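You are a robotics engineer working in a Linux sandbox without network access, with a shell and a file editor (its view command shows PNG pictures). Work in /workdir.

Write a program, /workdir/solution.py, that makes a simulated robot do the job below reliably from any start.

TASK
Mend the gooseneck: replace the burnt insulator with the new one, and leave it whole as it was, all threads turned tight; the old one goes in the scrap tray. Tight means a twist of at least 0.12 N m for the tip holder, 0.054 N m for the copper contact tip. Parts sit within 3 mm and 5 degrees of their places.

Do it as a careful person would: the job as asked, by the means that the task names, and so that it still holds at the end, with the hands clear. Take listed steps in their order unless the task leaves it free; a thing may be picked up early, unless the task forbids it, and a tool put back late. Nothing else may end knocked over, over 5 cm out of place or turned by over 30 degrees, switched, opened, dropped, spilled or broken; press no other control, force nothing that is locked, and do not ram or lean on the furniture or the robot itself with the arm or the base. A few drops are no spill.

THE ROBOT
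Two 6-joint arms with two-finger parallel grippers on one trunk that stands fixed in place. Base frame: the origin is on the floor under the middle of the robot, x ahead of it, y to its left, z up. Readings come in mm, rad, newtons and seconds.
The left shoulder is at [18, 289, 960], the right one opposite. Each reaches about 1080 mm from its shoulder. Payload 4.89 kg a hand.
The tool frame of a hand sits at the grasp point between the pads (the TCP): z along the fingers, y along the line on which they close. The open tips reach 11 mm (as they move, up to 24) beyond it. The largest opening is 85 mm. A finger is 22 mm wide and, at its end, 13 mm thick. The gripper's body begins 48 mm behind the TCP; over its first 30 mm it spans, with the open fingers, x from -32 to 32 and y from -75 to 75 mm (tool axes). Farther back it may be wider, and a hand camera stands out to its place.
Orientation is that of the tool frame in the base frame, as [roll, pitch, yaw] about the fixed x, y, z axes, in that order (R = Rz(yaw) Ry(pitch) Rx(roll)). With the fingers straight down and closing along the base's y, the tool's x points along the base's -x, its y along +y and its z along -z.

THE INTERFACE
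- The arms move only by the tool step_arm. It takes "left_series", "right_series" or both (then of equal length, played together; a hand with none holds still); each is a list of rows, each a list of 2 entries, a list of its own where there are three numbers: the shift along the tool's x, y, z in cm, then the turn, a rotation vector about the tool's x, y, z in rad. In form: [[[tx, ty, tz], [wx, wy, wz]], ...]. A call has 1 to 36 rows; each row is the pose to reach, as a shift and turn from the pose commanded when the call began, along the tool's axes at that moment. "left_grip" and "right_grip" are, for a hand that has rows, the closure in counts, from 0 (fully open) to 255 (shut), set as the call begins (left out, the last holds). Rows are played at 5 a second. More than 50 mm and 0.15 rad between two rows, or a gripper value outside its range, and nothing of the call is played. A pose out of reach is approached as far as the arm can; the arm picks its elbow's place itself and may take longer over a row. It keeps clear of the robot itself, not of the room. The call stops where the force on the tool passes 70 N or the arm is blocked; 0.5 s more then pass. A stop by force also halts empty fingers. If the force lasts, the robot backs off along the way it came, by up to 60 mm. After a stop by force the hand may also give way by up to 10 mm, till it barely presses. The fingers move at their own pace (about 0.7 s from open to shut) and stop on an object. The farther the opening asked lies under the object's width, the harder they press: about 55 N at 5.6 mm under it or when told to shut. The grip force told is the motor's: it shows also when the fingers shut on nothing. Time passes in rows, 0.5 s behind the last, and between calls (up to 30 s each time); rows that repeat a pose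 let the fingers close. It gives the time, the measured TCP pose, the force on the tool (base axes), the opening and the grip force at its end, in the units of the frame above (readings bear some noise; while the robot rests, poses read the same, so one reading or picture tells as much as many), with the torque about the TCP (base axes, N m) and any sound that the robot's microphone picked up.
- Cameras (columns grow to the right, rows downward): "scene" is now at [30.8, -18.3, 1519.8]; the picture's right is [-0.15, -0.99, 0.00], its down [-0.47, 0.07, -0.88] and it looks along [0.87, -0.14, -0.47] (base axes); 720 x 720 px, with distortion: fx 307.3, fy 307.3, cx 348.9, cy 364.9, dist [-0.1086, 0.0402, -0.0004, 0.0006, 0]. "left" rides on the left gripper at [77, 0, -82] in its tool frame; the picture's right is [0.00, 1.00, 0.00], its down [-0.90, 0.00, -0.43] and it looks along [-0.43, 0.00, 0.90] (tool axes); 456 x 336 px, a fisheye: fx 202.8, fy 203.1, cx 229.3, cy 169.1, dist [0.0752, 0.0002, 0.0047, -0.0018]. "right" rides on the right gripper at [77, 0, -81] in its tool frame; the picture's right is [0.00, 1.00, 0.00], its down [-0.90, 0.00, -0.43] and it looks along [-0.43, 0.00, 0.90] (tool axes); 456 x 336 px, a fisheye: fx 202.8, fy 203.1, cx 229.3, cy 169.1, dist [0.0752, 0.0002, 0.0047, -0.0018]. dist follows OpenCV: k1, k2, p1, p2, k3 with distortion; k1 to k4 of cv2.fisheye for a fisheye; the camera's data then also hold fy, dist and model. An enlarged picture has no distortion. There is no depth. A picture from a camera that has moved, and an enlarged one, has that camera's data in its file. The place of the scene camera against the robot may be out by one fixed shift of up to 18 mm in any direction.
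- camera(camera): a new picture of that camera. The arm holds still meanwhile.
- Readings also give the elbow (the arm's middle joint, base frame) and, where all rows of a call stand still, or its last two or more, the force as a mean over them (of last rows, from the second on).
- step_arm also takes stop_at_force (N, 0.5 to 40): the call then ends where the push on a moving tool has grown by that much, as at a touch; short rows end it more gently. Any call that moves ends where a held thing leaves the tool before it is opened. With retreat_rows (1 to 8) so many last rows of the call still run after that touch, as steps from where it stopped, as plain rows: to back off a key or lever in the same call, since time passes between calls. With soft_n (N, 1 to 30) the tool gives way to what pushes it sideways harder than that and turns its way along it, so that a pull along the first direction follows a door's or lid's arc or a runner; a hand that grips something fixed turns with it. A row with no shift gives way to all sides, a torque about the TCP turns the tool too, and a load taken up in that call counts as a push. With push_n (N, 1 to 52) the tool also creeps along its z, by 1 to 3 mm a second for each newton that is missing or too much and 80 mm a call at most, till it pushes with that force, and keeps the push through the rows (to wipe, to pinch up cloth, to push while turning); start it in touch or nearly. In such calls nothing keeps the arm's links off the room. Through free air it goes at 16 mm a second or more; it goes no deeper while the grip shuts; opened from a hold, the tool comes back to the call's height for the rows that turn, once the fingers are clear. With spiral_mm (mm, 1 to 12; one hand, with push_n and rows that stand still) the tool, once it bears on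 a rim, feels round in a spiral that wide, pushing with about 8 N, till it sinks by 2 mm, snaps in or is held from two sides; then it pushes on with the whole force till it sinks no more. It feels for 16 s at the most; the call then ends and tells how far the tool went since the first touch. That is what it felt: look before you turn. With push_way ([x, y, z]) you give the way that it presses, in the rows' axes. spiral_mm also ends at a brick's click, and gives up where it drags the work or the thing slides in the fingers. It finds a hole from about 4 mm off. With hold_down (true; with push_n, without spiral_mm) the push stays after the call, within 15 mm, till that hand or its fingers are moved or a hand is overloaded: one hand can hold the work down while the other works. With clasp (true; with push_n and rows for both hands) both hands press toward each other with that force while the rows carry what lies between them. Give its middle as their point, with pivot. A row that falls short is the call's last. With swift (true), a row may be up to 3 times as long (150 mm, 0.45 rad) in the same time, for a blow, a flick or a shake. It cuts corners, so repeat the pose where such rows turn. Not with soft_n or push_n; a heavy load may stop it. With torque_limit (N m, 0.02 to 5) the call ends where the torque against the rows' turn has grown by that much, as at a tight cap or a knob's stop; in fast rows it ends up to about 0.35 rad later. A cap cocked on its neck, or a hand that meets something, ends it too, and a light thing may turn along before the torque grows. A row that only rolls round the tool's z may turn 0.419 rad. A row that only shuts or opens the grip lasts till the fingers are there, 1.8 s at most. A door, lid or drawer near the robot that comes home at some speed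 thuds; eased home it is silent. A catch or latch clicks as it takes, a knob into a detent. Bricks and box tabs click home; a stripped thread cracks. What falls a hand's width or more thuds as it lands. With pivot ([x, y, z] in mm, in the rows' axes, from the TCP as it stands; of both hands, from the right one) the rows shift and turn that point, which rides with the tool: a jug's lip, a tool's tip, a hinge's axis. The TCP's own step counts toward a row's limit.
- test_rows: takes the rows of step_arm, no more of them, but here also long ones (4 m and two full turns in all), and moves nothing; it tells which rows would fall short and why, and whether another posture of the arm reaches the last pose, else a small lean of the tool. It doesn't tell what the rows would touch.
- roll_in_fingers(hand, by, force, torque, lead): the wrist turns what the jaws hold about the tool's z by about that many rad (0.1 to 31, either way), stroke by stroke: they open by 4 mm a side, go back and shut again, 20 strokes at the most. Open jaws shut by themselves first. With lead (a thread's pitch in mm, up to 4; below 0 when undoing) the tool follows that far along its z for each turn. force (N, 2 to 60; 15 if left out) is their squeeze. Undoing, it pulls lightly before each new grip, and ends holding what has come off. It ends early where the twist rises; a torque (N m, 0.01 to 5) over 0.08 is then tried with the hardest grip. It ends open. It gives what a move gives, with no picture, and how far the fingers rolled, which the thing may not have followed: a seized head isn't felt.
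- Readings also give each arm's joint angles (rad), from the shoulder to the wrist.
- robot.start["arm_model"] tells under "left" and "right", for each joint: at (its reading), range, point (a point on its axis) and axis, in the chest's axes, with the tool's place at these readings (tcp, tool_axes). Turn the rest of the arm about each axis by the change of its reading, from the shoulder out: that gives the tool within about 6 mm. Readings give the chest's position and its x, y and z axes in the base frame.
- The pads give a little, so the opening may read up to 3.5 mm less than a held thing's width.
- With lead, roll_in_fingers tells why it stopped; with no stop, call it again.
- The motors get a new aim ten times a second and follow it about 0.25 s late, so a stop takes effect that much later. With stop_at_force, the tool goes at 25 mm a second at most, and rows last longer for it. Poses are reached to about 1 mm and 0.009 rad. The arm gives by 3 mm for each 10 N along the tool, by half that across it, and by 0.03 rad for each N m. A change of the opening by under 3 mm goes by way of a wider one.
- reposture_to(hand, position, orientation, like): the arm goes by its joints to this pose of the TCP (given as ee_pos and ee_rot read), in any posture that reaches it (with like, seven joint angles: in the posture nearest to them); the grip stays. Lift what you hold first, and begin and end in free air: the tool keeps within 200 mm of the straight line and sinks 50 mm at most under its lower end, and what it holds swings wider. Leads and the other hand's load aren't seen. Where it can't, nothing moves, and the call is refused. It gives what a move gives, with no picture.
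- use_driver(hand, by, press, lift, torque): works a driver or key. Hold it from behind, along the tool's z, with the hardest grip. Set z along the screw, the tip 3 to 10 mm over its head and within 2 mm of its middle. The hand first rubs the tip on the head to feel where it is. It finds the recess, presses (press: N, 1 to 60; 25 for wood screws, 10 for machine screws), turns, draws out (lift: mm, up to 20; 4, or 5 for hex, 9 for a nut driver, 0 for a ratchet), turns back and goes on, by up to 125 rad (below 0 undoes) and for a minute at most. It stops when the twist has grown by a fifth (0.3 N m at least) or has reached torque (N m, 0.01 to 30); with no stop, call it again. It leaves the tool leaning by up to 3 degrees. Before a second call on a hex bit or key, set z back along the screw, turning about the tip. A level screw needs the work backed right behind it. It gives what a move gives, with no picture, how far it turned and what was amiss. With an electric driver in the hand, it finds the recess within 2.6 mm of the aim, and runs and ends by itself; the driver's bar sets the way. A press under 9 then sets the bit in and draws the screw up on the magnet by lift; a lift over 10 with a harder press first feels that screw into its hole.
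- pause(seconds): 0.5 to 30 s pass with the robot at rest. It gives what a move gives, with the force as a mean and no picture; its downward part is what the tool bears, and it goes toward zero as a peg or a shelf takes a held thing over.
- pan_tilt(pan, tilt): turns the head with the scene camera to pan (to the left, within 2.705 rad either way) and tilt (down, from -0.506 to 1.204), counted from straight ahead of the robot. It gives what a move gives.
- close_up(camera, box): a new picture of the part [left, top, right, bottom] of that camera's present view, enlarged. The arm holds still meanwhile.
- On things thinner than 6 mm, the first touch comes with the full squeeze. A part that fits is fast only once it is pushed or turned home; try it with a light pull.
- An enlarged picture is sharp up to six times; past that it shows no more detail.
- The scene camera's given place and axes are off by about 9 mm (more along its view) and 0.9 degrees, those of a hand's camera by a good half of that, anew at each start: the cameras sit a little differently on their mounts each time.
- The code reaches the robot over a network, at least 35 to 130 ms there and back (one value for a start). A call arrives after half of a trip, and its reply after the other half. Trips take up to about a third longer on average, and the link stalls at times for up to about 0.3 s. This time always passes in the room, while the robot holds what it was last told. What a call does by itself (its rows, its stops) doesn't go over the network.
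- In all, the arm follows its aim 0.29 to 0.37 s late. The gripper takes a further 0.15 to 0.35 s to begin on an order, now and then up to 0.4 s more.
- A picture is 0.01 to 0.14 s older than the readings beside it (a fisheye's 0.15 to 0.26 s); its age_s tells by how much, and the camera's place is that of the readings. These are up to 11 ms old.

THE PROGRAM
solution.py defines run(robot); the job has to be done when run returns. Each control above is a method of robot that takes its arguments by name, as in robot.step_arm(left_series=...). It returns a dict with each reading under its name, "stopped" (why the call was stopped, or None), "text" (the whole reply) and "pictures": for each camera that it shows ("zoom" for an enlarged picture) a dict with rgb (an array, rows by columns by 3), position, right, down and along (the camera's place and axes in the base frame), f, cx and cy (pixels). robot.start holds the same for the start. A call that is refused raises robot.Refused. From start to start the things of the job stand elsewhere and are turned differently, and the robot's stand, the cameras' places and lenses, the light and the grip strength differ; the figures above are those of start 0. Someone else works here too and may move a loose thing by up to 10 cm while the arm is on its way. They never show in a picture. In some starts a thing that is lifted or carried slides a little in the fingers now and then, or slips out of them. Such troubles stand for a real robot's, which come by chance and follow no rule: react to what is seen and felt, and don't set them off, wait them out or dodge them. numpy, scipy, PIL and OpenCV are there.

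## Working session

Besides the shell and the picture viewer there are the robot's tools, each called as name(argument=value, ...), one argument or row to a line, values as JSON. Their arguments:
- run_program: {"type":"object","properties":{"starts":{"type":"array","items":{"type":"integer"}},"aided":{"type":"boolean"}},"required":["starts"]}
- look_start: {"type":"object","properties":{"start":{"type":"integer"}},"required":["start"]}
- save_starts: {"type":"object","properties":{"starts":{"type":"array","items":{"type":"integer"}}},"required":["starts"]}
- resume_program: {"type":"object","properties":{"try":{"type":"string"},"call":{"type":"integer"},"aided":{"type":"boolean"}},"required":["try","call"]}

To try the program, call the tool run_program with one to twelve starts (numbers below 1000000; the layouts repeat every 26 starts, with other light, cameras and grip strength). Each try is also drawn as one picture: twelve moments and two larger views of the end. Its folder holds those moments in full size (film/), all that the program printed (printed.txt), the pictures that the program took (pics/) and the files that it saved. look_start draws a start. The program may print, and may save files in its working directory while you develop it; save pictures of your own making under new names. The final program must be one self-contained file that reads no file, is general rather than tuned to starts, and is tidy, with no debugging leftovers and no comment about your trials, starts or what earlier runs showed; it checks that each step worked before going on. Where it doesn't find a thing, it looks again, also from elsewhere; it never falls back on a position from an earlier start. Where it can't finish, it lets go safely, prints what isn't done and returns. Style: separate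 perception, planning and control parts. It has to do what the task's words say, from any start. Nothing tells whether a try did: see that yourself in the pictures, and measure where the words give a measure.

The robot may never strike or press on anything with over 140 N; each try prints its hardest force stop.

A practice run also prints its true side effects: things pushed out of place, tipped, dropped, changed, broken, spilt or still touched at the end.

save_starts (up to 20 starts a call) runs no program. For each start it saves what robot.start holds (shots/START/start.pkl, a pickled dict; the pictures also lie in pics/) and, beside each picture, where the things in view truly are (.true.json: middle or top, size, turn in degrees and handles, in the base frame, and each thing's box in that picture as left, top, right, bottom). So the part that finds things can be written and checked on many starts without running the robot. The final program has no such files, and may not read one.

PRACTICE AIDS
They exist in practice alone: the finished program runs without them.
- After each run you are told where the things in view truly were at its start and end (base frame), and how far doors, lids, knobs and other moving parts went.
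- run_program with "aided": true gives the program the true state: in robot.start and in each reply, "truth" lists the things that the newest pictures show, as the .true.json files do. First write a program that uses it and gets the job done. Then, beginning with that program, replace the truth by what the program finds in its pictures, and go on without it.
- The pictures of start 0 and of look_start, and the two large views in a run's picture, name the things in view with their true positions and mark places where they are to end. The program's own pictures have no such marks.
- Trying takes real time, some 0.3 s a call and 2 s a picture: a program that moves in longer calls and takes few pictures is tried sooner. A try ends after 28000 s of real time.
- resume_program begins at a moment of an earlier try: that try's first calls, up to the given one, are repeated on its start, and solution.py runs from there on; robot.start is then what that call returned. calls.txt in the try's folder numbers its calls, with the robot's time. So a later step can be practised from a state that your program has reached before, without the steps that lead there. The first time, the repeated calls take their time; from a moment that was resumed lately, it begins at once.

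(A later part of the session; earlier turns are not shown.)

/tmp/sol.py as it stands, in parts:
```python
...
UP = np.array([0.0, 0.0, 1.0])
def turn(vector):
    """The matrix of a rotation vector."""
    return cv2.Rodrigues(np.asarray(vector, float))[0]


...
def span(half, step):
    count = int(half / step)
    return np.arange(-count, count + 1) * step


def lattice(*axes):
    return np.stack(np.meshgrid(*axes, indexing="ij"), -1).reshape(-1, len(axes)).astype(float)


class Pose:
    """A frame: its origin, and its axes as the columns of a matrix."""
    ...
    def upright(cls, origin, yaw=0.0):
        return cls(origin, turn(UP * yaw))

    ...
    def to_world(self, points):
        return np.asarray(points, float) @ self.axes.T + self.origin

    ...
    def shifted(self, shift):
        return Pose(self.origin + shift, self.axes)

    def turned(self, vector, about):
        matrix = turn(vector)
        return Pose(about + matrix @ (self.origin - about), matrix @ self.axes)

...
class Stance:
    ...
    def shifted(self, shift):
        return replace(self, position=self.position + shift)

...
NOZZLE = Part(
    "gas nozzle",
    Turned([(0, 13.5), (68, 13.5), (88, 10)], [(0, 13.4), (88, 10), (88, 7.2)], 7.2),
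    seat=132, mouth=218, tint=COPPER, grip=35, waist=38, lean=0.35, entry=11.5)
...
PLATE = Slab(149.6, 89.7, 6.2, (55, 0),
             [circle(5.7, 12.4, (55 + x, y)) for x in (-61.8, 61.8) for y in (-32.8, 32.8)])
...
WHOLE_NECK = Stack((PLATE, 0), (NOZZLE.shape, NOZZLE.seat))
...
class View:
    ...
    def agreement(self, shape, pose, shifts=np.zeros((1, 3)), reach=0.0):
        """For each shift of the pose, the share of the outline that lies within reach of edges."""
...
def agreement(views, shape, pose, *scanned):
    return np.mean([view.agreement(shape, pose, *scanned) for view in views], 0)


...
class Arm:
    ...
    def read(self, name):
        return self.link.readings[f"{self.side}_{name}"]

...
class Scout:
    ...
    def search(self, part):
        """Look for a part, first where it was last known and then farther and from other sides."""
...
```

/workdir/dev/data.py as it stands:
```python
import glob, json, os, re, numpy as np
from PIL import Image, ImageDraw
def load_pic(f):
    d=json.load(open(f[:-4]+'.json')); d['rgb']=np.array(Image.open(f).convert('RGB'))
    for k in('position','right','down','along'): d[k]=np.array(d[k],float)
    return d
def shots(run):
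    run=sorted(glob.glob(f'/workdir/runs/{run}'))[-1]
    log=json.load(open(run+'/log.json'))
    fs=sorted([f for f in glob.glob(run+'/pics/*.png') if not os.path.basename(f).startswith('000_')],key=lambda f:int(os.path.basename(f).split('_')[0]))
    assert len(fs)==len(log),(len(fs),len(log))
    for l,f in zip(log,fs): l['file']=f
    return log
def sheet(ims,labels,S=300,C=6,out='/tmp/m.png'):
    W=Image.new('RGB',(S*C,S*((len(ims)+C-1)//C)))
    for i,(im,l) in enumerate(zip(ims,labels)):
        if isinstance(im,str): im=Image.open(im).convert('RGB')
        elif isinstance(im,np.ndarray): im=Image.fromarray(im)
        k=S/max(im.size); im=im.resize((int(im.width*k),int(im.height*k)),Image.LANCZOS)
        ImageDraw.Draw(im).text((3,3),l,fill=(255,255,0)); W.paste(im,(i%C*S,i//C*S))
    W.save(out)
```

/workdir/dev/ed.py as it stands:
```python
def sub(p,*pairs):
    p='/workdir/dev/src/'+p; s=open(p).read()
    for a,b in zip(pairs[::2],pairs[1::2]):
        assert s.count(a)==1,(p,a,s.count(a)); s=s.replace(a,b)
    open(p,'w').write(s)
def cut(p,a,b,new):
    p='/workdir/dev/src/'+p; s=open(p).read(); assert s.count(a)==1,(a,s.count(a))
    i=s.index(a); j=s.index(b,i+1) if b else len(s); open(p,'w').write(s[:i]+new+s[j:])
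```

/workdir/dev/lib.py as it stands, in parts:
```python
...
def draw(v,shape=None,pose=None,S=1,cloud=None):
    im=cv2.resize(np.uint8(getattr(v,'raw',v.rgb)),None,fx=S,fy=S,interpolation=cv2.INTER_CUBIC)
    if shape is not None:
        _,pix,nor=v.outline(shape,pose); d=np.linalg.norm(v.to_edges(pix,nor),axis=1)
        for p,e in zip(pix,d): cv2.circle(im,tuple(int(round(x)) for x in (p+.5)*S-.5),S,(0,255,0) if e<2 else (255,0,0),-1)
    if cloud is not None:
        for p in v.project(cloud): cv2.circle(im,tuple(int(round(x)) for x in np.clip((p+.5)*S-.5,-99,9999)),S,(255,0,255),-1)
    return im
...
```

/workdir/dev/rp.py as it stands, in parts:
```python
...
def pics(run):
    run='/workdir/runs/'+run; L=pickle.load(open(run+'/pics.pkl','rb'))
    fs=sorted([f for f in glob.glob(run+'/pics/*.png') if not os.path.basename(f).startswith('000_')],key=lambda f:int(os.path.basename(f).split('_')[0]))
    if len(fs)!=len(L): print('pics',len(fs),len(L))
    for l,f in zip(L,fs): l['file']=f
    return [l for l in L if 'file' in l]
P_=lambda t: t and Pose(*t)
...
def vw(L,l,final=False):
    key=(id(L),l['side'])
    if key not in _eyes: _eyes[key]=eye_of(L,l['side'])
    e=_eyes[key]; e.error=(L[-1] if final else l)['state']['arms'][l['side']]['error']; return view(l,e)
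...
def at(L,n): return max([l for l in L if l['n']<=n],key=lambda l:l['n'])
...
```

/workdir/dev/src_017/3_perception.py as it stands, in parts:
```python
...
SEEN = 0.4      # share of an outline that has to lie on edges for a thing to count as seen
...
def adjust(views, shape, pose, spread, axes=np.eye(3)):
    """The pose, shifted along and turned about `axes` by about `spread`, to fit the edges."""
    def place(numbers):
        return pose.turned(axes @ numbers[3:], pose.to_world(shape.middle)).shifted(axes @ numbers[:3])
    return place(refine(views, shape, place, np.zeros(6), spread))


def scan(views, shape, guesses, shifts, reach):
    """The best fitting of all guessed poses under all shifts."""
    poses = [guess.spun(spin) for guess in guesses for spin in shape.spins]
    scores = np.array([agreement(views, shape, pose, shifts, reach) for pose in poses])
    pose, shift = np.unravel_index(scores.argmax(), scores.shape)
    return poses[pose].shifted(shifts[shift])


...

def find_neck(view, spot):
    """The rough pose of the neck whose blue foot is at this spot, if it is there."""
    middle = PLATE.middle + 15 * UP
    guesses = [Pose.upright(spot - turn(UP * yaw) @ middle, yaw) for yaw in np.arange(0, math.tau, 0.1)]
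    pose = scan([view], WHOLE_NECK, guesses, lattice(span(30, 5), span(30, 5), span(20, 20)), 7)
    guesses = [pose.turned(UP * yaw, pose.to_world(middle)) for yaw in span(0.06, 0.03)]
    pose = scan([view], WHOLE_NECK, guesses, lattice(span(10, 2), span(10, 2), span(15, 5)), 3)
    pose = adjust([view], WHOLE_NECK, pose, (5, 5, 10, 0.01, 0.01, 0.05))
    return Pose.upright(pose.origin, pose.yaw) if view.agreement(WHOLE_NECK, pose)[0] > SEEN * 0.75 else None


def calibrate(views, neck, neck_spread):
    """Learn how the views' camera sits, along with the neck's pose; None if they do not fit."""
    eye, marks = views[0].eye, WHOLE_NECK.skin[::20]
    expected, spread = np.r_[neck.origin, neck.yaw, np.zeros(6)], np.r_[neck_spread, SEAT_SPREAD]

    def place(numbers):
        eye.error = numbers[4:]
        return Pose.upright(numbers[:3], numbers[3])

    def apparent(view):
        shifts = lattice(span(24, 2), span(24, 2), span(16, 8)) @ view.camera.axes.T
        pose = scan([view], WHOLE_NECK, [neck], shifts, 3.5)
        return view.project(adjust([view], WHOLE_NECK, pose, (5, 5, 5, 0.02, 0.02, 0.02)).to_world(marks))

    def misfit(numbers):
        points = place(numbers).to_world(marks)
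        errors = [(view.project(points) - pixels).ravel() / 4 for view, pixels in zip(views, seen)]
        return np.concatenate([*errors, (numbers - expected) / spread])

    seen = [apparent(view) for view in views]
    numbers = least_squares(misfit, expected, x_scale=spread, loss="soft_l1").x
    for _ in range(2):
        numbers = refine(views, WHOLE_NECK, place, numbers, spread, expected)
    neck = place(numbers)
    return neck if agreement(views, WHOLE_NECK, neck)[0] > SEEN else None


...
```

```bash
cd /workdir/dev; cat src/6_job*; cat wrap.py; cat x2.py; cat rp.py; cat dg.sh; cat sm.py
```

```text
# ----------------------------------------------------------------------------
# The job
# ----------------------------------------------------------------------------

class Job:
    """The steps of the repair.  Each starts from wherever its part is known to be."""

    ATTEMPTS = 7

    def __init__(self, robot):
        self.link, self.room = Link(robot), Room()
        self.right, self.left = Arm(self.link, "right", self.room), Arm(self.link, "left", self.room)
        self.scout = Scout(self.room, self.right, self.left)

    def run(self):
        steps = [("look over the bench", self.look_round, NEW)]
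        steps += [(f"take off the {part.name}", self.strip, part) for part in (*OVER_INSULATOR[::-1], BURNT)]
        steps += [(f"fit the {part.name}", self.fit, part) for part in (NEW, *OVER_INSULATOR)]
        steps += [(f"scrap the {BURNT.name}", self.scrap, BURNT)]
        try:
            while steps:
                self.persist(*steps[0])
                steps.pop(0)
            print("Done: the neck is whole and tight, and the burnt insulator is in the scrap tray.")
        except Lost as reason:
            print(f"Stopped: {reason}. Not done: {'; '.join(title for title, _, _ in steps)}.")
        finally:
            self.withdraw()

    def persist(self, title, step, part):
        """Do a step; after trouble, free the hands, find the part and do it again."""
        for attempt in range(self.ATTEMPTS):
            try:
                if attempt and step != self.look_round:
                    self.free_hands()
                    self.scout.search(part)
                return step(part)
            except Trouble as trouble:
                print(f"While trying to {title}: {trouble}.")
        raise Lost(f"could not {title}")

    def free_hands(self, let_go=False):
        """Leave any load in a safe place and lift the hands clear."""
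        room = self.room
        self.link.call("pause", seconds=1)
        for arm in (self.right, self.left):
            if arm.aim.gap(arm.rest)[0] < 20:
                continue
            if arm.load:
                part = arm.load.part
                room.places[part] = arm.carried
                if let_go or room.on_neck(part) or not arm.holding:
                    arm.release()
            elif arm.holding or arm.opening < 30:
                arm.set_fingers(arm.opening + 14)
            self.lift_clear(arm)
            if arm.load:
                self.park(arm)

    def lift_clear(self, arm):
        """Raise the hand out of whatever it is close to, as far as it reaches."""
        cloud = self.room.obstacles(arm.load and arm.load.part)
        lowest = arm.aim.no_lower_than(self.room.neck.origin[2] + HOVER + FINGERTIP)
        lifts = [lowest.shifted(UP * rise) for rise in range(0, 120, 5)]
        arm.move(max(lifts, key=lambda lift: min(12, arm.planner.clearance(lift, arm.opening, cloud, arm.load))), 10)

    def withdraw(self):
        """Put down whatever is still held and take the hands away from the bench."""
        for last_try in (False, False, True) if self.room.neck else ():
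            try:
                self.free_hands(let_go=last_try)
                for arm in (self.right, self.left):
                    arm.travel(arm.rest)
                return
            except (Trouble, Lost) as reason:
                print(f"While withdrawing the hands: {reason}.")

    # The steps

    def look_round(self, part):
        self.scout.survey()
        self.scout.search(part)

    def strip(self, part):
        if not self.room.on_neck(part):
            return
        self.take_on_neck(part)
        if part.tight:
            self.unscrew(part)
        self.draw_out(self.right, self.room.mouth(part)[2])
        self.park(self.right)

    def fit(self, part):
        room, arm, mouth = self.room, self.right, self.room.mouth(part)
        if not room.on_neck(part):
            self.bring_over(arm, mouth, self.fetch(arm, part, arm.planner.fitting_yaw))
        elif part.tight or room.rise(part, room.places[part]) > 0:
            self.take_on_neck(part)
        if arm.load:
            if not self.slide_down(arm, mouth[2], part.mouth - part.seat - part.entry):
                raise Trouble("it does not slide down")
            if part.tight:
                self.screw_home(part)
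            elif part.entry:
                self.snap_home(part)
            room.places[part] = room.seat(part)
            arm.release()
            arm.move(arm.aim.no_lower_than(arm.planner.neck_grasp(part).hover.position[2]), 12)
        if not self.scout.see_on_neck(part, from_here=True) or room.rise(part, room.places[part]) > 0:
            raise Trouble("it is not seen on its seat")

    def scrap(self, part):
        if self.room.in_tray(part):
            return
        arm = self.tray_arm()
        self.fetch(arm, part, lambda load: self.tray_yaw(arm, load))
        self.scout.find_fixture(arm, TRAY)
        yaw = self.tray_yaw(arm, arm.load)
        if yaw is None:
            raise Trouble("the hand does not fit into the tray")
        self.set_down(arm, self.room.grounded(self.room.fixtures[TRAY].origin), yaw)
        if not self.room.in_tray(part):
            raise Trouble("it is not in the tray")

    # Taking and putting down

    def tray_arm(self):
        """The arm that has the shorter way to the tray."""
        tray = self.room.fixtures[TRAY].origin
        return min((self.right, self.left), key=lambda arm: apart(tray, arm.planner.shoulder))

    def tray_yaw(self, arm, load):
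        floor = self.room.grounded(self.room.fixtures[TRAY].origin)
        return next(arm.planner.setting_yaws(load, floor, 0), None)

    def take_on_neck(self, part):
        arm = self.scout.use(self.right)
        grasp = arm.planner.neck_grasp(part)
        arm.travel(grasp.hover, grasp.opening)
        arm.descend(grasp.stance)
        arm.take_hold(grasp.load)

    def draw_out(self, arm, height):
        """Pull the load straight up until it is seen to be clear of that height."""
        for _ in range(3):
            arm.move(arm.aim.shifted(UP * (height + 10 - arm.carried.origin[2])), 5, soft_n=2.5)
            arm.check_hold()
            if arm.carried.origin[2] > height + 5:
                return
        raise Trouble("it does not come off")

    def fetch(self, arm, part, plan):
        """Get the part into the arm's hand, held so that `plan` has a yaw for it, and return that yaw.

        A part that lies, or stands awkwardly or too far off, is first stood on a free spot.
        """
        for _ in range(5):
            if not self.picker(part, arm, makeshift=False):
                self.make_room(part)
            picker = self.picker(part, arm, makeshift=False) or self.picker(part, arm, makeshift=True)
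            if picker is None:
                raise Trouble("the fingers cannot get at it")
            self.pick_up(self.scout.use(picker), part)
            yaw = plan(arm.load) if picker is arm else None
            if yaw is not None:
                return yaw
            self.park(picker)
        raise Trouble("no good hold on it is found")

    def picker(self, part, first_choice, makeshift):
        """An arm that can take the part, or None."""
        arms = sorted((self.right, self.left), key=lambda arm: arm is not first_choice)
        return next((arm for arm in arms if arm.planner.grasp(part, makeshift)), None)

    def make_room(self, part):
        """Move away the loose parts that hem this one in."""
        for neighbour in self.room.neighbours(part):
            arm = self.picker(neighbour, self.right, makeshift=False)
            if arm:
                self.pick_up(self.scout.use(arm), neighbour)
                self.park(arm)

    def pick_up(self, arm, part):
        """Take a resting part, looking at it from above and again just before the fingers close."""
        for looks in itertools.count():
            grasp = arm.planner.grasp(part)
            if grasp is None:
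                raise Trouble("the fingers cannot get at it")
            distance, angle = arm.aim.gap(grasp.hover)
            arm.travel(grasp.hover, grasp.opening)
            if looks > 2 or looks and distance < 6 and angle < 0.3:
                break
            self.scout.see(arm, part, 10)
        arm.planner.failures.append(grasp.stance)
        arm.descend(grasp.stance)
        planned = self.room.places[part].to_world(part.shape.middle)
        error = self.scout.see(arm, part, 4).to_world(part.shape.middle) - planned
        arm.settle(grasp.stance.shifted(error * (1, 1, 0)))
        arm.take_hold(grasp.load)
        arm.move(grasp.hover.shifted(error), 8)
        arm.planner.failures.clear()
        arm.check_hold()

    def park(self, arm):
        """Stand the load on the bench, or in the block if it cannot stand alone."""
        load = arm.load
        if load.part is TIP and not load.turns_left and self.stand_in_block(arm):
            return
        taker = self.tray_arm() if load.part is BURNT else self.right
        self.set_down(arm, *arm.planner.parking(arm.load, taker.planner))

    def set_down(self, arm, spot, yaw):
        part = arm.load.part
        arm.travel(arm.load.resting(spot, yaw).shifted(UP * HOVER))
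        arm.check_hold()
        stance = arm.load.resting(spot, yaw)
        arm.travel(stance.no_lower_than(arm.aim.position[2]))
        if not arm.touch_down(stance, 4 + stance.pose.to_world(FINGERTIP * UP)[2] - spot[2]):
            raise Trouble("the ground was not felt under it")
        self.leave(arm, self.room.dropped(part, arm.carried))

    def leave(self, arm, pose):
        """Let go of a load that has been put down in that pose, and see that it stays."""
        part = arm.load.part
        self.room.places[part] = pose
        arm.release(14)
        arm.move(arm.aim.shifted(UP * lift_over(part)), 10)
        self.scout.see(arm, part, 6)

    def stand_in_block(self, arm):
        """Put the contact tip into a hole of the block; False if that cannot be done."""
        block = self.scout.find_fixture(arm, BLOCK)
        for hole in BLOCK_HOLES:
            mouth = block.to_world((*hole, BLOCK.height))
            yaw = next(arm.planner.setting_yaws(arm.load, mouth - TIP_SHANK * UP, -1.5), None)
            if yaw is not None:
                self.bring_over(arm, mouth, yaw)
                if self.slide_down(arm, mouth[2], TIP_SHANK):
                    self.leave(arm, Pose(mouth - TIP_SHANK * UP))
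                    return True
                break
        return False

    # Fitting

    def bring_over(self, arm, mouth, yaw):
        """Bring the load's foot just over a mouth, checking the hold on the way."""
        aside = 45 * unit((arm.planner.shoulder - mouth) * (1, 1, 0)) + UP * max(
            12, self.room.neck.origin[2] + HOVER - mouth[2])
        arm.travel(arm.load.standing(mouth + aside, yaw))
        arm.check_hold()
        arm.travel(arm.load.standing(mouth + 10 * UP, yaw))
        arm.check_hold()
        arm.move(arm.load.standing(mouth + 10 * UP, yaw))
        arm.descend(arm.load.standing(mouth + 4 * UP, yaw))

    def slide_down(self, arm, height, depth):
        """Press the load down until its foot is that deep under a height; False if it jams and is drawn out."""
        stalls = 0
        while stalls < 2:
            before = arm.carried.origin[2]
            arm.press(3 if arm.load.part.tight else 5)
            if arm.carried.origin[2] < height - depth + 2.2:
                return True
            stalls += arm.carried.origin[2] > before - 1
        self.draw_out(arm, height)
        return False

    def snap_home(self, part):
        """Push a tight fitting part straight on to its seat, and leave it upright."""
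        arm = self.right
        seated = arm.load.standing(self.room.seat(part).origin, arm.aim.yaw)
        for _ in range(3):
            arm.settle(seated.no_lower_than(arm.aim.position[2]))
            arm.move(seated.shifted(-UP * 7), 2, stop_at_force=25)
            arm.move(replace(seated, position=np.append(seated.position[:2], arm.tool.origin[2])))
            if self.room.rise(part, arm.carried) < 2:
                break
            arm.press(5)
        arm.settle(arm.aim)

    def stroke(self, way, rise, **options):
        """Turn a threaded part as far as the wrist goes; gives its new rise and whether a twist stopped it."""
        arm, yaw = self.right, self.right.aim.yaw
        angle = way * arm.planner.roll_left(arm.aim, way)
        lead = 0.0 if "push_n" in options else max(angle * PITCH / math.tau, -rise)
        stopped = abs(angle) > 0.05 and arm.roll(angle, lead, **options)
        return max(0.0, rise + (arm.aim.yaw - yaw) * PITCH / math.tau), stopped

    def grip_anew(self, part, way, rise):
        """Let go of a threaded part, turn back by whole flats and take hold of it again."""
        arm = self.right
        self.room.places[part] = self.room.seat(part, rise)
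        arm.release(10)
        arm.roll(-way * FLAT * (arm.planner.roll_left(arm.aim, -way) // FLAT))
        stance, load = gripping(part, self.room.places[part], arm.aim.yaw, 0.0)
        arm.settle(stance)
        arm.take_hold(load)

    def unscrew(self, part):
        rise = self.room.rise(part, self.room.places[part])
        for _ in range(9):
            rise, _ = self.stroke(1, min(rise, part.entry))
            if rise > part.entry - 1.2 and self.right.comes_free():
                return
            self.grip_anew(part, 1, min(rise, part.entry))
        raise Trouble("it does not come off its thread")

    def screw_home(self, part):
        arm, turning = self.right, {"rate": 0.17, "torque_limit": 0.06 + part.tight / 2}
        rise = min(part.entry, self.room.rise(part, arm.carried))
        rise, snug = self.stroke(-1, rise, push_n=3, **turning)
        if rise > 2.5 and arm.comes_free():
            self.draw_out(arm, self.room.mouth(part)[2])
            raise Trouble("its thread has not caught")
        for _ in range(9):
            if not snug or arm.planner.roll_left(arm.aim, -1) < 0.5:
                self.grip_anew(part, -1, rise)
            if snug and self.tighten(part):
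                return
            rise, snug = self.stroke(-1, rise, **turning)
        raise Trouble("it does not turn tight")

    def tighten(self, part):
        """Turn on in small steps until the twist is ample or the flats begin to prise the fingers open."""
        arm = self.right
        twists = [arm.twist()]
        while len(twists) < 16 and twists[-1] < part.tight + 0.08 and arm.opening < 1.11 * part.width:
            arm.roll(-0.04, rate=0.02)
            twists.append(arm.twist())
        return max(twists) > 1.12 * part.tight


def run(robot):
    Job(robot).run()


# ---------------- DEV WRAPPER ----------------
import json as _json, time as _time, traceback as _tb, pickle as _pk, functools as _ft
np.set_printoptions(precision=1, suppress=True, linewidth=200)
_F = open('log.txt', 'w'); _S = dict(t=0.0, n=0, truth={}, pics=[], job=None, depth=0)
_KEY = {'nozzle': NOZZLE, 'copper': TIP, 'diffuser': DIFFUSER, 'holder': HOLDER, 'sleeve': SLEEVE, 'green': SEAL, 'burnt': BURNT, 'new': NEW}
def _log(*a): print(f"[{_S['n']:4d} {_S['t']:6.1f}]" + ' ' * _S['depth'], *a, file=_F, flush=True)
def _fmt(x):
    if isinstance(x, Stance): return f"S({x.position[0]:.1f},{x.position[1]:.1f},{x.position[2]:.1f} y{x.yaw:.2f} l{x.lean:.2f})"
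    if isinstance(x, Pose): return f"P({x.origin[0]:.1f},{x.origin[1]:.1f},{x.origin[2]:.1f} y{x.yaw:.2f} t{math.degrees(math.acos(np.clip(x.axis[2],-1,1))):.0f})"
    if isinstance(x, Part): return x.name
    if isinstance(x, Arm): return x.side
    if isinstance(x, Load): return f"L({x.part.name} {_fmt(x.hold)} sq={x.square})"
    if isinstance(x, Grasp): return f"G({_fmt(x.stance)} op{x.opening:.0f} {_fmt(x.load)})"
    if isinstance(x, (float, np.floating)): return f"{x:.3f}".rstrip('0')
    if isinstance(x, (tuple, list)): return '(' + ' '.join(_fmt(v) for v in x[:8]) + ')'
    if isinstance(x, np.ndarray): return str(x) if x.size < 7 else f'arr{x.shape}'
    if isinstance(x, (bool, np.bool_, int, str, type(None))): return str(x)
    return type(x).__name__
def _true(part):
    key = [k for k, v in _KEY.items() if v is part][0]
    for name, t in _S['truth'].items():
        if key in name: return t
def _cmp(part, pose):
    t = _true(part)
    if not t or pose is None: return ''
    return f"err={pose.to_world(part.shape.middle) - t['centre']} true={t['centre']} tilt={t['tilt']} age={_S['t'] - t['t']:.0f}"
def _state():
    job = _S['job']; room = job.room; pl = lambda p: p and (p.origin, p.axes)
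    return dict(neck=pl(room.neck), leaflet=pl(room.leaflet), block=pl(room.fixtures.get(BLOCK)), tray=pl(room.fixtures.get(TRAY)),
                places={p.name: pl(q) for p, q in room.places.items()},
                arms={a.side: dict(aim=(a.aim.position, a.aim.yaw, a.aim.lean), error=a.eye.error.copy(), load=a.load and (a.load.part.name, pl(a.load.hold), a.load.square)) for a in (job.right, job.left)})
_call0 = Link.call
def _call(self, name, **kw):
    _S['n'] += 1
    r = _call0(self, name, **kw); _S['t'] = self.readings['t']
    for t in r.get('truth') or []: _S['truth'][t['name']] = dict(t, t=_S['t'])
    for l in r['text'].split('\n'):
        if l.startswith('heard'): _log('SOUND', l)
    if r.get('stopped'):
        side = 'left' if 'left_series' in kw else 'right'
        _log('stop:', r['stopped'][:150], 'at', r.get(side + '_ee_pos'), 'F', r.get(side + '_force'))
    if name in ('camera', 'close_up'):
        s = kw['camera']; g = self.readings
        _S['pics'].append(dict(n=_S['n'], tag=_S.get('tag', ''), side=s, t=_S['t'], p=g[s + '_ee_pos'], rot=g[s + '_ee_rot'], opening=g[s + '_opening'], truth=r.get('truth'), state=_state()))
    return r
Link.call = _call
def _watch(cls, name, before=True, after=None, result=True):
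    f = getattr(cls, name) if cls else globals()[name]
    @_ft.wraps(f)
    def g(*a, **k):
        args = ' '.join(_fmt(v) for v in (a[1:] if cls else a)); old = _S.get('tag', '')
        if before: _log(f'> {name} {args}'); _S['depth'] += 1
        _S['tag'] = f'{name} {args}'; t0 = _time.process_time()
        try: r = f(*a, **k)
        except Trouble as e:
            if not getattr(e, 'seen', 0):
                e.seen = 1; arm = _S['job'].right; _log('TROUBLE', e, '|', name, args, _fmt(arm.aim), 'open', arm.opening, arm.read('gripper_force'), 'F', arm.read('force'))
            raise
        finally:
            _S['tag'] = old
            if before: _S['depth'] -= 1
        dt = _time.process_time() - t0
        extra = after(*a, r) if after else ''
        if extra is not None and (after or result and not before): _log(f'= {name}', '' if before else args, '->', _fmt(r), extra, f'cpu{dt:.0f}' if dt > 3 else '')
        return r
    if cls: setattr(cls, name, g)
    else: globals()[name] = g
for _n in 'strip fit scrap free_hands fetch pick_up park set_down bring_over unscrew screw_home take_on_neck stand_in_block draw_out withdraw make_room'.split(): _watch(Job, _n)
_watch(Job, 'slide_down', True, lambda j, arm, h, d, r: f'over={arm.carried.origin[2] - h + d:.1f} xy={arm.carried.origin[:2] - j.room.neck.origin[:2]}')
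_watch(Job, 'snap_home', True, lambda j, p, r: f'foot={_fmt(j.right.carried.shifted(-j.room.neck.origin))} F={j.right.read("force")}')
_watch(Job, 'tighten', True, lambda j, p, r: f'open={j.right.opening}')
_watch(Job, 'stroke', False, lambda j, *a: f'{_fmt(j.right.aim)} open={j.right.opening} F={j.right.read("force")}')
_watch(Scout, 'survey', True, lambda s, r: f'{_fmt(s.room.neck)} leaflet {_fmt(s.room.leaflet)} {[_fmt(p) for p in s.room.fixtures.values()]}')
_watch(Scout, '_calibrate', False, lambda s, *a: f'{_fmt(s.room.neck)} {_cmp(NOZZLE, s.room.seat(NOZZLE))} eye={a[0][0].eye.error * (1, 1, 1, 1e3, 1e3, 1e3)} fit={agreement(a[0], WHOLE_NECK, s.room.neck)[0]:.2f}')
_watch(Scout, '_feel_bench_height', False, lambda s, a, r: _fmt(s.room.neck))
_watch(Scout, 'find_fixture', False)
_watch(Scout, 'see', False, lambda s, arm, p, d, r: f"fit={_S['fit']:.2f} " + _cmp(p, r))
_watch(Scout, 'see_on_neck', False, lambda s, p, *a: f"{_fmt(_S['axis'])} " + _cmp(p, s.room.places.get(p)))
_watch(Scout, 'search', True, lambda s, p, r: _fmt(s.room.places[p]) + ' ' + _cmp(p, s.room.places[p]))
_watch(Scout, '_confirm', False)
_watch(Arm, 'check_hold', False, lambda a, r: f"{_fmt(a.load)} open={a.opening} " + _cmp(a.load.part, a.carried))
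_watch(Arm, 'take_hold', False, lambda a, l, r: f"open={a.opening} gf={a.read('gripper_force')} at {_fmt(a.tool)}")
_watch(Arm, 'twist', False); _watch(Arm, 'comes_free', False); _watch(Arm, 'touch_down', False, lambda a, s, *r: f'dz={a.tool.origin[2] - s.position[2]:.1f}')
_watch(Arm, 'travel', False, lambda *a: None); _watch(Arm, 'descend', False, lambda *a: None); _watch(Arm, 'move', False, lambda *a: None)
_watch(Planner, 'route', False, lambda *a: '' if _VERBOSE else None); _watch(Planner, 'grasp', False, lambda *a: '' if _VERBOSE else None)
_watch(None, 'find_near', False, lambda *a: _S.update(fit=a[-1][1])); _watch(None, 'find_on_axis', False, lambda *a: _S.update(axis=a[-1]))
_watch(None, 'best_fit', False, lambda v, p, g, r: _log('  best_fit', len(v), len(g), _fmt(r), _cmp(p, r[0]))); _watch(None, 'find_neck', False)
_VERBOSE = False; _DROPS = 0
_move0 = Arm.move
def _move(self, goal, pace=40.0, **o):
    if self.load and pace == 20 and self.aim.gap(goal)[0] > 30 and _S['rng'].random() < _DROPS and _S['drops'] < 5:
        _S['drops'] += 1; part = self.load.part; share = _S['rng'].random() * 0.8
        _move0(self, self.aim.toward(goal, share), pace); _log('INJECT drop', part.name, _fmt(self.carried)); o[self.side + '_grip'] = int((85 - part.width - 3.5) * 3)
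    return _move0(self, goal, pace, **o)
Arm.move = _move
def run(robot):
    job = _S['job'] = Job(robot); _S['rng'] = np.random.default_rng(int(robot.start['pictures']['scene']['rgb'].sum())); _S['drops'] = 0
    try: job.run()
    except Exception:
        _log(_tb.format_exc()); print(_tb.format_exc()[-900:])
    finally:
        _log('END'); _pk.dump(_S['pics'], open('pics.pkl', 'wb'))

_DROPS = 0.1
_unscrew0 = Job.unscrew
def _unscrew(self, part):
    if _S.get('probe'):
        arm, out = self.right, []
        for k in range(12):
            arm.roll(0.02, rate=0.02); out.append(round(float(np.mean([self.link.call("pause", seconds=0.5)["right_torque"][2] for _ in range(3)])), 2))
        _log('X BREAKAWAY', part.name, out, arm.opening)
    return _unscrew0(self, part)
Job.unscrew = _unscrew
def run(robot):
    global _DROPS
    job = _S['job'] = Job(robot); _S['rng'] = np.random.default_rng(int(robot.start['pictures']['scene']['rgb'].sum())); _S['drops'] = 0
    _S['probe'] = _S['rng'].random() < 0.25
    if _S['probe']: _DROPS = 0
    try:
        job.run()
        if _S['probe']:
            for part in (NOZZLE, TIP, DIFFUSER, HOLDER): job.persist('x', job.strip, part)
    except Exception:
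        _log(_tb.format_exc()); print(_tb.format_exc()[-900:])
    finally:
        _log('END'); _pk.dump(_S['pics'], open('pics.pkl', 'wb'))
from lib import *
PARTS={p.name:p for p in KEY.values()}
def pics(run):
    run='/workdir/runs/'+run; L=pickle.load(open(run+'/pics.pkl','rb'))
    fs=sorted([f for f in glob.glob(run+'/pics/*.png') if not os.path.basename(f).startswith('000_')],key=lambda f:int(os.path.basename(f).split('_')[0]))
    if len(fs)!=len(L): print('pics',len(fs),len(L))
    for l,f in zip(L,fs): l['file']=f
    return [l for l in L if 'file' in l]
P_=lambda t: t and Pose(*t)
_eyes={}
def vw(L,l,final=False):
    key=(id(L),l['side'])
    if key not in _eyes: _eyes[key]=eye_of(L,l['side'])
    e=_eyes[key]; e.error=(L[-1] if final else l)['state']['arms'][l['side']]['error']; return view(l,e)
def room_at(L,l,with_map=True):
    s=l['state']; r=Room(); r.neck=P_(s['neck']); r.leaflet=P_(s['leaflet'])
    r.fixtures={k:P_(v) for k,v in((BLOCK,s['block']),(TRAY,s['tray'])) if v}; r.places={PARTS[k]:P_(v) for k,v in s['places'].items()}
    if with_map: r.map=BenchMap([vw(L,x,True) for x in L if 'zoom' not in x['file'] and x['tag'].startswith('survey')],r.neck)
    return r
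def at(L,n): return max([l for l in L if l['n']<=n],key=lambda l:l['n'])
def RP(room): return Planner(room,np.array([60,-420,960.]))
def LP(room): return Planner(room,np.array([60,420,960.]))
def show(s):
    if isinstance(s,Stance): return f"S({s.position[0]:.0f},{s.position[1]:.0f},{s.position[2]:.0f} y{s.yaw:.2f} l{s.lean:.2f})"
    return s and f"P({s.origin} ax{s.axis})"
#!/bin/sh
# digest of a log: dg.sh run [from [to]] (call numbers)
awk -v a=${2:-0} -v b=${3:-99999} '{n=substr($0,2,4)+0} n>=a && n<=b' /workdir/runs/$1/log.txt | grep -vE '= best_fit|= twist|= stroke|> (park|fetch|draw_out|take_on_neck|free_hands|bring_over|slide_down)|force on the tool changed|sank and bears|comes_free' | sed -E 's/stopped in row [0-9]+ //; s/ age=0//; s/ -> None//; s/sq=True//; s/  +/ /g' | cut -c1-${W:-175}
import sys,glob,pickle,re,os,numpy as np
Z={'new':865,'green':876,'sleeve':888,'holder':912,'diffuser':913,'copper':940,'nozzle':916}
for run in sorted(glob.glob('/workdir/runs/'+sys.argv[1]+'*')):
    log=open(run+'/log.txt').read(); L=pickle.load(open(run+'/pics.pkl','rb')); T={}
    for l in L:
        for t in l['truth'] or []: T[t['name']]=t
    out=[]
    if T:
        N=[t for n,t in T.items() if 'new' in n][0]['centre']
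        for k,z in Z.items():
            t=[t for n,t in T.items() if k in n][0]; c=t['centre']; out.append(f"{k[:3]}{c[2]-z:+.0f}/{np.hypot(c[0]-N[0],c[1]-N[1]):.0f}/{t['tilt']}")
    tw=[max(map(float,re.findall(r'twist +-> (-?[\d.]+)',seg))) for seg in re.findall(r'> tighten.*?= tighten',log,re.S)]
    snd=re.findall(r'heard: (.*)',log)
    print(run[-9:],' '.join(out),'tw',tw,[s for s in snd if s not in('pop','snap')],'snaps',snd.count('snap'))
    if len(sys.argv)>2:
        for m in re.findall(r'.*(?:TROUBLE|INJECT|Error).*',log): print('    ',re.sub(' +',' ',m)[:150])
```

```bash
cd /workdir/dev; cat lib.py; cat ed.py; ls /workdir/runs | tail -30; head -20 /workdir/runs/021*37/log.txt | cut -c1-220; ls /workdir/shots | wc -l; nproc
```

```text
import glob,sys,time,pickle,types
src=''.join(open(f).read() for f in sorted(glob.glob('/workdir/dev/src/*.py')))
open('/tmp/sol.py','w').write(src)
exec(compile(src,'/tmp/sol.py','exec'))
from data import *
np.set_printoptions(precision=2,suppress=True,linewidth=170)
def tool_of(p,rot): return Pose(p,Rotation.from_euler('xyz',rot).as_matrix())
def eye_of(L,side='right'):
    l=[l for l in L if l.get('side')==side and 'zoom' not in l['file']][0]
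    return Eye(load_pic(l['file']),tool_of(l['p'],l['rot']))
def view(l,eye):
    pic=load_pic(l['file']); v=View(pic,eye,tool_of(l['p'],l['rot']),l['opening']); v.raw=pic['rgb']; return v
def truth(l,name): return [t for t in l['truth'] if name in t['name']][0]
KEY={'nozzle':NOZZLE,'copper':TIP,'diffuser':DIFFUSER,'holder':HOLDER,'sleeve':SLEEVE,'green':SEAL,'burnt':BURNT,'new':NEW}
def draw(v,shape=None,pose=None,S=1,cloud=None):
    im=cv2.resize(np.uint8(getattr(v,'raw',v.rgb)),None,fx=S,fy=S,interpolation=cv2.INTER_CUBIC)
    if shape is not None:
        _,pix,nor=v.outline(shape,pose); d=np.linalg.norm(v.to_edges(pix,nor),axis=1)
        for p,e in zip(pix,d): cv2.circle(im,tuple(int(round(x)) for x in (p+.5)*S-.5),S,(0,255,0) if e<2 else (255,0,0),-1)
    if cloud is not None:
        for p in v.project(cloud): cv2.circle(im,tuple(int(round(x)) for x in np.clip((p+.5)*S-.5,-99,9999)),S,(255,0,255),-1)
    return im
RUNS=[r.split('/')[-1] for r in sorted(glob.glob('/workdir/runs/01[34]*'))]
def sub(p,*pairs):
    p='/workdir/dev/src/'+p; s=open(p).read()
    for a,b in zip(pairs[::2],pairs[1::2]):
        assert s.count(a)==1,(p,a,s.count(a)); s=s.replace(a,b)
    open(p,'w').write(s)
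def cut(p,a,b,new):
    p='/workdir/dev/src/'+p; s=open(p).read(); assert s.count(a)==1,(a,s.count(a))
    i=s.index(a); j=s.index(b,i+1) if b else len(s); open(p,'w').write(s[:i]+new+s[j:])
017_start4
017_start5
017_start7
017_start8
018_start0
019_start0
020_start26
020_start27
020_start29
020_start32
020_start35
020_start36
020_start39
020_start43
020_start45
020_start46
020_start48
020_start51
021_start28
021_start30
021_start31
021_start33
021_start34
021_start37
021_start38
021_start40
021_start41
021_start42
021_start44
021_start47
[   0    0.0] > survey 
[   8    8.9]  = find_neck View [ 843.4 -247.9  742.9] -> P(843.6,-303.9,736.6 y1.57 t0)  cpu5
[  36   52.9]  = _calibrate (View View View View View View) (10 10 15 0.05) -> None P(839.6,-299.8,740.2 y1.57 t0) err=[  -0.4 -109.8    0.2] true=[840.0, -190.0, 916.0] tilt=0 age=0 eye=[ 2.  -0.4 -5.8  0.6  1.8  3. ] f
[  40   69.9]  = find_fixture right Slab -> P(859.7,-419.4,740.2 y-1.57 t0)  
[  44   79.4]  stop: stopped in row 10 (right hand): the force on the tool changed by as much as was asked; the commanded pose now lies on the row's line, as far along as  at [859.8, -419.1, 775.8] F [-0.2, -0.5, 0.3]
[  44   79.4]  = touch_down S(859.7,-419.4,779.4 y-0.17 l0.00) 10 -> True dz=-3.6 
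[  45   80.9]  = _feel_bench_height right -> None P(839.6,-299.8,739.6 y1.57 t0) 
[  45   80.9]  = _calibrate (View View View View View View) (3 3 0.1 0.02) -> None P(839.7,-299.8,739.6 y1.57 t0) err=[  -0.3 -109.8   -0.4] true=[840.0, -190.0, 916.0] tilt=0 age=0 eye=[ 2.1 -0.5 -5.6  0.9  1.7  2.1] fi
[  58   99.9]  = _calibrate (View View View) (0.001 0.001 0.001 0.) -> None P(839.7,-299.8,739.6 y1.57 t0) err=[  -0.3 -109.8   -0.4] true=[840.0, -190.0, 916.0] tilt=0 age=0 eye=[  0.1   0.7  11.   13.5 -13.6   3.4] fit
[  61  115.0]  = find_fixture left Slab -> P(843.9,159.3,739.5 y-1.57 t0)  
[  61  115.0] = survey  -> None P(839.7,-299.8,739.6 y1.57 t0) leaflet P(992.1,-123.3,739.6 y0.22 t0) ['P(863.7,-423.8,739.6 y-1.50 t0)', 'P(843.9,159.3,739.5 y-1.57 t0)'] cpu37
[  61  115.0] > search new insulator
[  66  127.6]    best_fit 1 8 (P(787.8,-366.8,739.6 y0.00 t0) 0.841) err=[-0.2  0.2 -0.4] true=[788.0, -367.0, 747.0] tilt=0 age=0
[  74  140.8]    best_fit 2 45 (P(787.9,-366.4,739.5 y-0.00 t0) 0.729) err=[-0.1  0.6 -0.5] true=[788.0, -367.0, 747.0] tilt=0 age=0
[  74  140.8]  = _confirm right new insulator [ 787.8 -366.8  746.6] -> True  cpu9
[  74  140.8] = search  -> None P(787.9,-366.4,739.5 y-0.00 t0) err=[-0.1  0.6 -0.5] true=[788.0, -367.0, 747.0] tilt=0 age=0 cpu12
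[  74  140.8] > strip gas nozzle
[  74  140.8]  > take_on_neck gas nozzle
[  80  163.1]   TROUBLE the fingers did not close on it | take_hold L(gas nozzle P(13.3,0.0,60.6 y1.55 t160) sq=True) S(830.8,-300.5,933.9 y-0.02 l0.35) open 0.1 33.4 F [-0.7, -0.8, 0.0]
[  80  163.1] > free_hands 
29
2
```

```bash
cd /workdir/dev; cat data.py; cat > b1.py <<'E'
from rp import *
L=pics('021_start37')
ims=[]
for l in L[:16]:
    if 'zoom' in l['file']:
        v=vw(L,l,True); 
        neck=P_(L[20]['state']['neck'])
        ims.append(cv2.resize(draw(v,WHOLE_NECK,neck),(400,400)))
        flip=neck@Pose((110,0,0),turn(UP*math.pi))
        print(l['n'],[round(v.agreement(s,p)[0],2) for s,p in ((WHOLE_NECK,neck),(WHOLE_NECK,flip),(NOZZLE.shape,neck.shifted(UP*132)),(NOZZLE.shape,flip.shifted(UP*132)))])
ims+= [np.zeros_like(ims[0])]*(8-len(ims))
cv2.imwrite('/tmp/m.png',np.vstack([np.hstack(ims[:4]),np.hstack(ims[4:8])])[...,::-1])
E
python b1.py
```

```text
import glob, json, os, re, numpy as np
from PIL import Image, ImageDraw
def load_pic(f):
    d=json.load(open(f[:-4]+'.json')); d['rgb']=np.array(Image.open(f).convert('RGB'))
    for k in('position','right','down','along'): d[k]=np.array(d[k],float)
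    return d
def shots(run):
    run=sorted(glob.glob(f'/workdir/runs/{run}'))[-1]
    log=json.load(open(run+'/log.json'))
    fs=sorted([f for f in glob.glob(run+'/pics/*.png') if not os.path.basename(f).startswith('000_')],key=lambda f:int(os.path.basename(f).split('_')[0]))
    assert len(fs)==len(log),(len(fs),len(log))
    for l,f in zip(log,fs): l['file']=f
    return log
def sheet(ims,labels,S=300,C=6,out='/tmp/m.png'):
    W=Image.new('RGB',(S*C,S*((len(ims)+C-1)//C)))
    for i,(im,l) in enumerate(zip(ims,labels)):
        if isinstance(im,str): im=Image.open(im).convert('RGB')
        elif isinstance(im,np.ndarray): im=Image.fromarray(im)
        k=S/max(im.size); im=im.resize((int(im.width*k),int(im.height*k)),Image.LANCZOS)
        ImageDraw.Draw(im).text((3,3),l,fill=(255,255,0)); W.paste(im,(i%C*S,i//C*S))
    W.save(out)
8 [np.float64(0.6), np.float64(0.66), np.float64(0.0), np.float64(0.74)]
11 [np.float64(0.45), np.float64(0.72), np.float64(0.11), np.float64(0.76)]
15 [np.float64(0.4), np.float64(0.69), np.float64(0.03), np.float64(0.69)]
21 [np.float64(0.63), np.float64(0.82), np.float64(0.07), np.float64(0.84)]
26 [np.float64(0.37), np.float64(0.62), np.float64(0.03), np.float64(0.59)]
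30 [np.float64(0.38), np.float64(0.44), np.float64(0.02), np.float64(0.17)]
35 [np.float64(0.37), np.float64(0.67), np.float64(0.01), np.float64(0.67)]
40 [np.float64(0.0), np.float64(0.0), np.float64(0.0), np.float64(0.0)]
```

View /tmp/m.png

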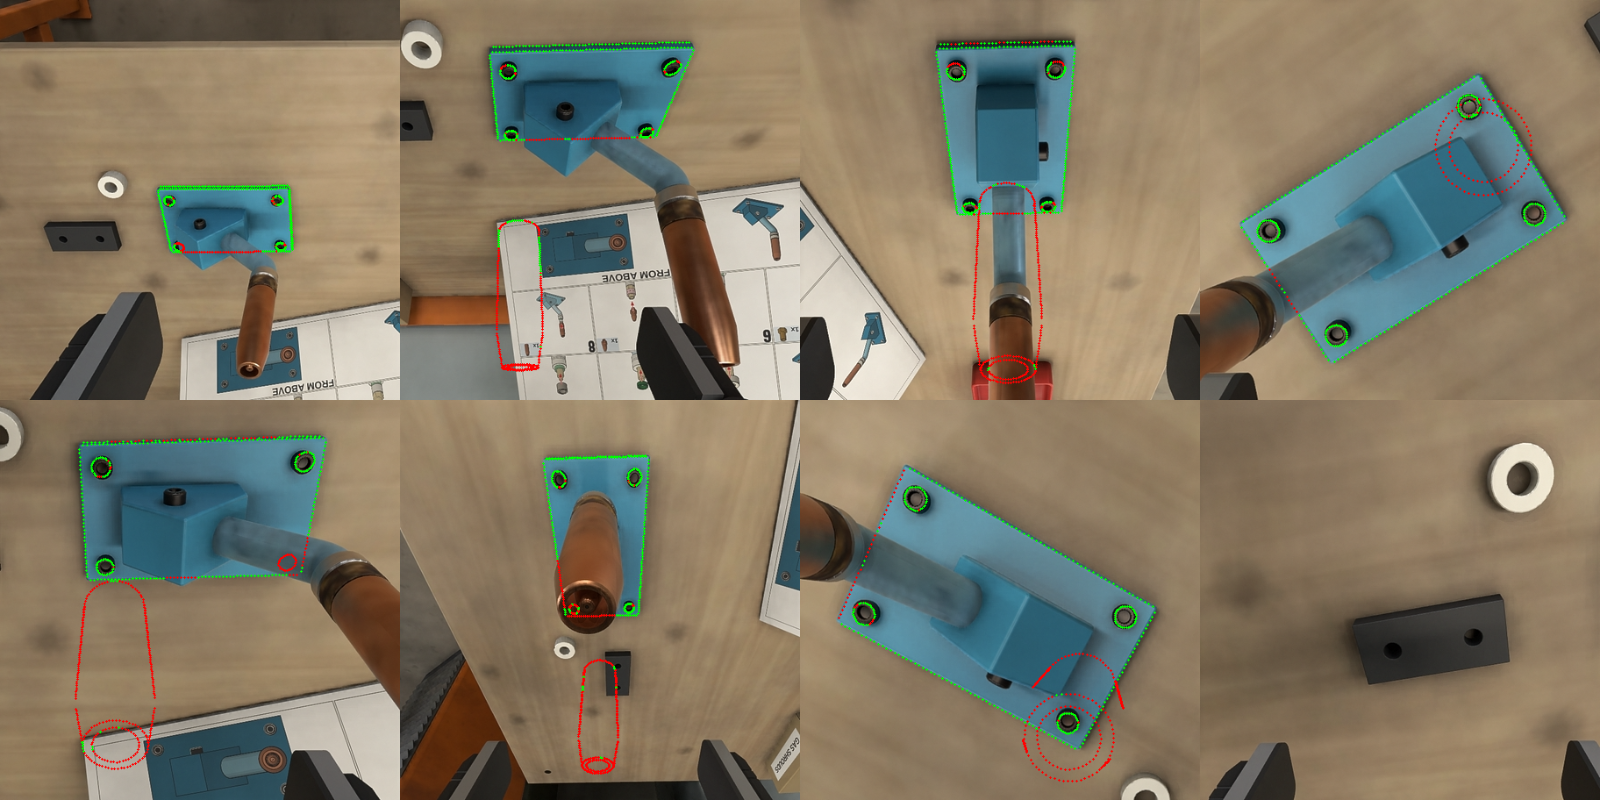

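```bash
cd /workdir/dev; python - <<'E'
from ed import *
cut('3_perception.py','def find_neck','def calibrate','''def neck_fit(views, neck):
    """How well the neck fits: the lesser fit of its two ends, as the plate alone is alike either way round."""
    return min(agreement(views, PLATE, neck)[0], agreement(views, NOZZLE.shape, neck.shifted(UP * NOZZLE.seat))[0])


def find_neck(view, spot):
    """The rough pose of the neck whose blue foot is at this spot, if it is there."""
    middle, poses = PLATE.middle + 15 * UP, []
    guesses = [Pose.upright(spot - turn(UP * yaw) @ middle, yaw) for yaw in np.arange(0, math.tau, 0.1)]
    rough = scan([view], WHOLE_NECK, guesses, lattice(span(30, 5), span(30, 5), span(20, 20)), 7)
    for half_turn in (0, math.pi):
        guesses = [rough.turned(UP * (half_turn + yaw), rough.to_world(middle)) for yaw in span(0.09, 0.03)]
        pose = scan([view], WHOLE_NECK, guesses, lattice(span(14, 2), span(14, 2), span(20, 5)), 3)
        pose = adjust([view], WHOLE_NECK, pose, (5, 5, 10, 0.01, 0.01, 0.05))
        poses.append(pose)
    pose = max(poses, key=lambda pose: neck_fit([view], pose))
    return Pose.upright(pose.origin, pose.yaw) if neck_fit([view], pose) > SEEN * 0.75 else None


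''')
sub('3_perception.py','return neck if agreement(views, WHOLE_NECK, neck)[0] > SEEN else None','return neck if neck_fit(views, neck) > SEEN else None')
E
cat > b2.py <<'E'
from rp import *
import re
for run in sorted(glob.glob('/workdir/runs/01[5-7]*')+glob.glob('/workdir/runs/02*')):
    if not os.path.exists(run+'/pics.pkl'): continue
    r=run.split('/')[-1]; L=pics(r); log=open(run+'/log.txt').read()
    m=re.search(r'\[ *(\d+) .*find_neck View \[(.*?)\] -> P',log)
    if not m: continue
    n=int(m.group(1)); spot=np.array(m.group(2).split(),float); l=at(L,n); v=vw(L,l)
    t0=time.time(); p=find_neck(v,spot)
    tr=[t for x in L[:20] for t in x['truth'] or [] if 'nozzle' in t['name']]
    Z=[x for x in L if x['tag'].startswith('survey') and 'zoom' in x['file'] and x['state']['neck']]
    fin=P_(L[-1]['state']['neck'])
    nf=[neck_fit([vw(L,x,True) for x in Z if x['side']==s][:6],fin) for s in('right','left')]
    v=vw(L,l)
    print(r,p and (p.origin-tr[0]['centre']+UP*176,round(p.yaw,2),round(neck_fit([v],p),2),round(neck_fit([v],p.turned(UP*math.pi,p.to_world(PLATE.middle))),2)),np.round(nf,2),round(time.time()-t0),flush=True)
E
timeout 560 python b2.py 2>&1 | sed 's/np.float64//g'
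```

```text
015_start0 (array([-2.69, -5.07, 15.43]), -1.57, (0.43), (0.04)) [0.66 0.62] 10
015_start1 (array([2.52, 3.21, 0.93]), -1.57, (0.74), (0.0)) [0.7  0.67] 8
015_start13 (array([11.08, 13.2 ,  7.02]), -1.56, (0.61), (0.08)) [0.66 0.56] 8
015_start16 (array([-9.65, -3.61,  4.29]), -1.57, (0.6), (0.0)) [0.68 0.55] 9
015_start20 (array([-4.58, -3.53,  5.91]), -1.57, (0.55), (0.11)) [0.65 0.64] 8
015_start9 (array([ 0.5 , -2.05, -4.69]), -1.57, (0.69), (0.04)) [0.66 0.55] 8
016_start0 (array([-2.99, -5.3 , 15.6 ]), -1.57, (0.41), (0.04)) [0.66 0.62] 8
016_start1 (array([2.53, 3.21, 0.91]), -1.57, (0.74), (0.0)) [0.71 0.68] 8
016_start13 (array([11.34, 13.12,  6.98]), -1.56, (0.62), (0.08)) [0.67 0.59] 9
016_start16 (array([-10.2 ,  -3.56,   4.6 ]), -1.57, (0.59), (0.01)) [0.68 0.59] 9
016_start20 (array([-5.03, -3.42,  6.06]), -1.57, (0.54), (0.03)) [0.64 0.6 ] 8
016_start9 (array([ 0.8 , -2.02, -5.21]), -1.57, (0.68), (0.03)) [0.65 0.57] 9
017_start11 (array([-6.56, -1.66, -0.82]), -1.58, (0.66), (0.0)) [0.7  0.67] 9
017_start12 (array([-5.33,  1.18, -0.54]), -1.57, (0.67), (0.0)) [0.69 0.63] 11
017_start14 (array([10.65,  5.63, -3.55]), -1.57, (0.71), (0.01)) [0.7  0.65] 10
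017_start15 (array([ 5.02,  4.09, -7.53]), -1.57, (0.55), (0.04)) [0.68 0.55] 9
017_start18 (array([-0.77, -1.29,  1.1 ]), -1.57, (0.25), (0.0)) [0.67 0.62] 8
017_start2 None [0.71 0.61] 9
017_start21 (array([ 12.59,  -1.63, -10.67]), -1.57, (0.3), (0.0)) [0.68 0.68] 7
numpy/_core/fromnumeric.py:3860: RuntimeWarning: Mean of empty slice.
  return _methods._mean(a, axis=axis, dtype=dtype,
numpy/_core/_methods.py:144: RuntimeWarning: invalid value encountered in scalar divide
  ret = ret.dtype.type(ret / rcount)
Traceback (most recent call last):
  File "/workdir/dev/b2.py", line 13, in <module>
    nf=[neck_fit([vw(L,x,True) for x in Z if x['side']==s][:6],fin) for s in('right','left')]
        ~~~~~~~~^^^^^^^^^^^^^^^^^^^^^^^^^^^^^^^^^^^^^^^^^^^^^^^^^^^
  File "/tmp/sol.py", line 578, in neck_fit
    return min(agreement(views, PLATE, neck)[0], agreement(views, NOZZLE.shape, neck.shifted(UP * NOZZLE.seat))[0])
               ~~~~~~~~~~~~~~~~~~~~~~~~~~~~~^^^
IndexError: invalid index to scalar variable.
```

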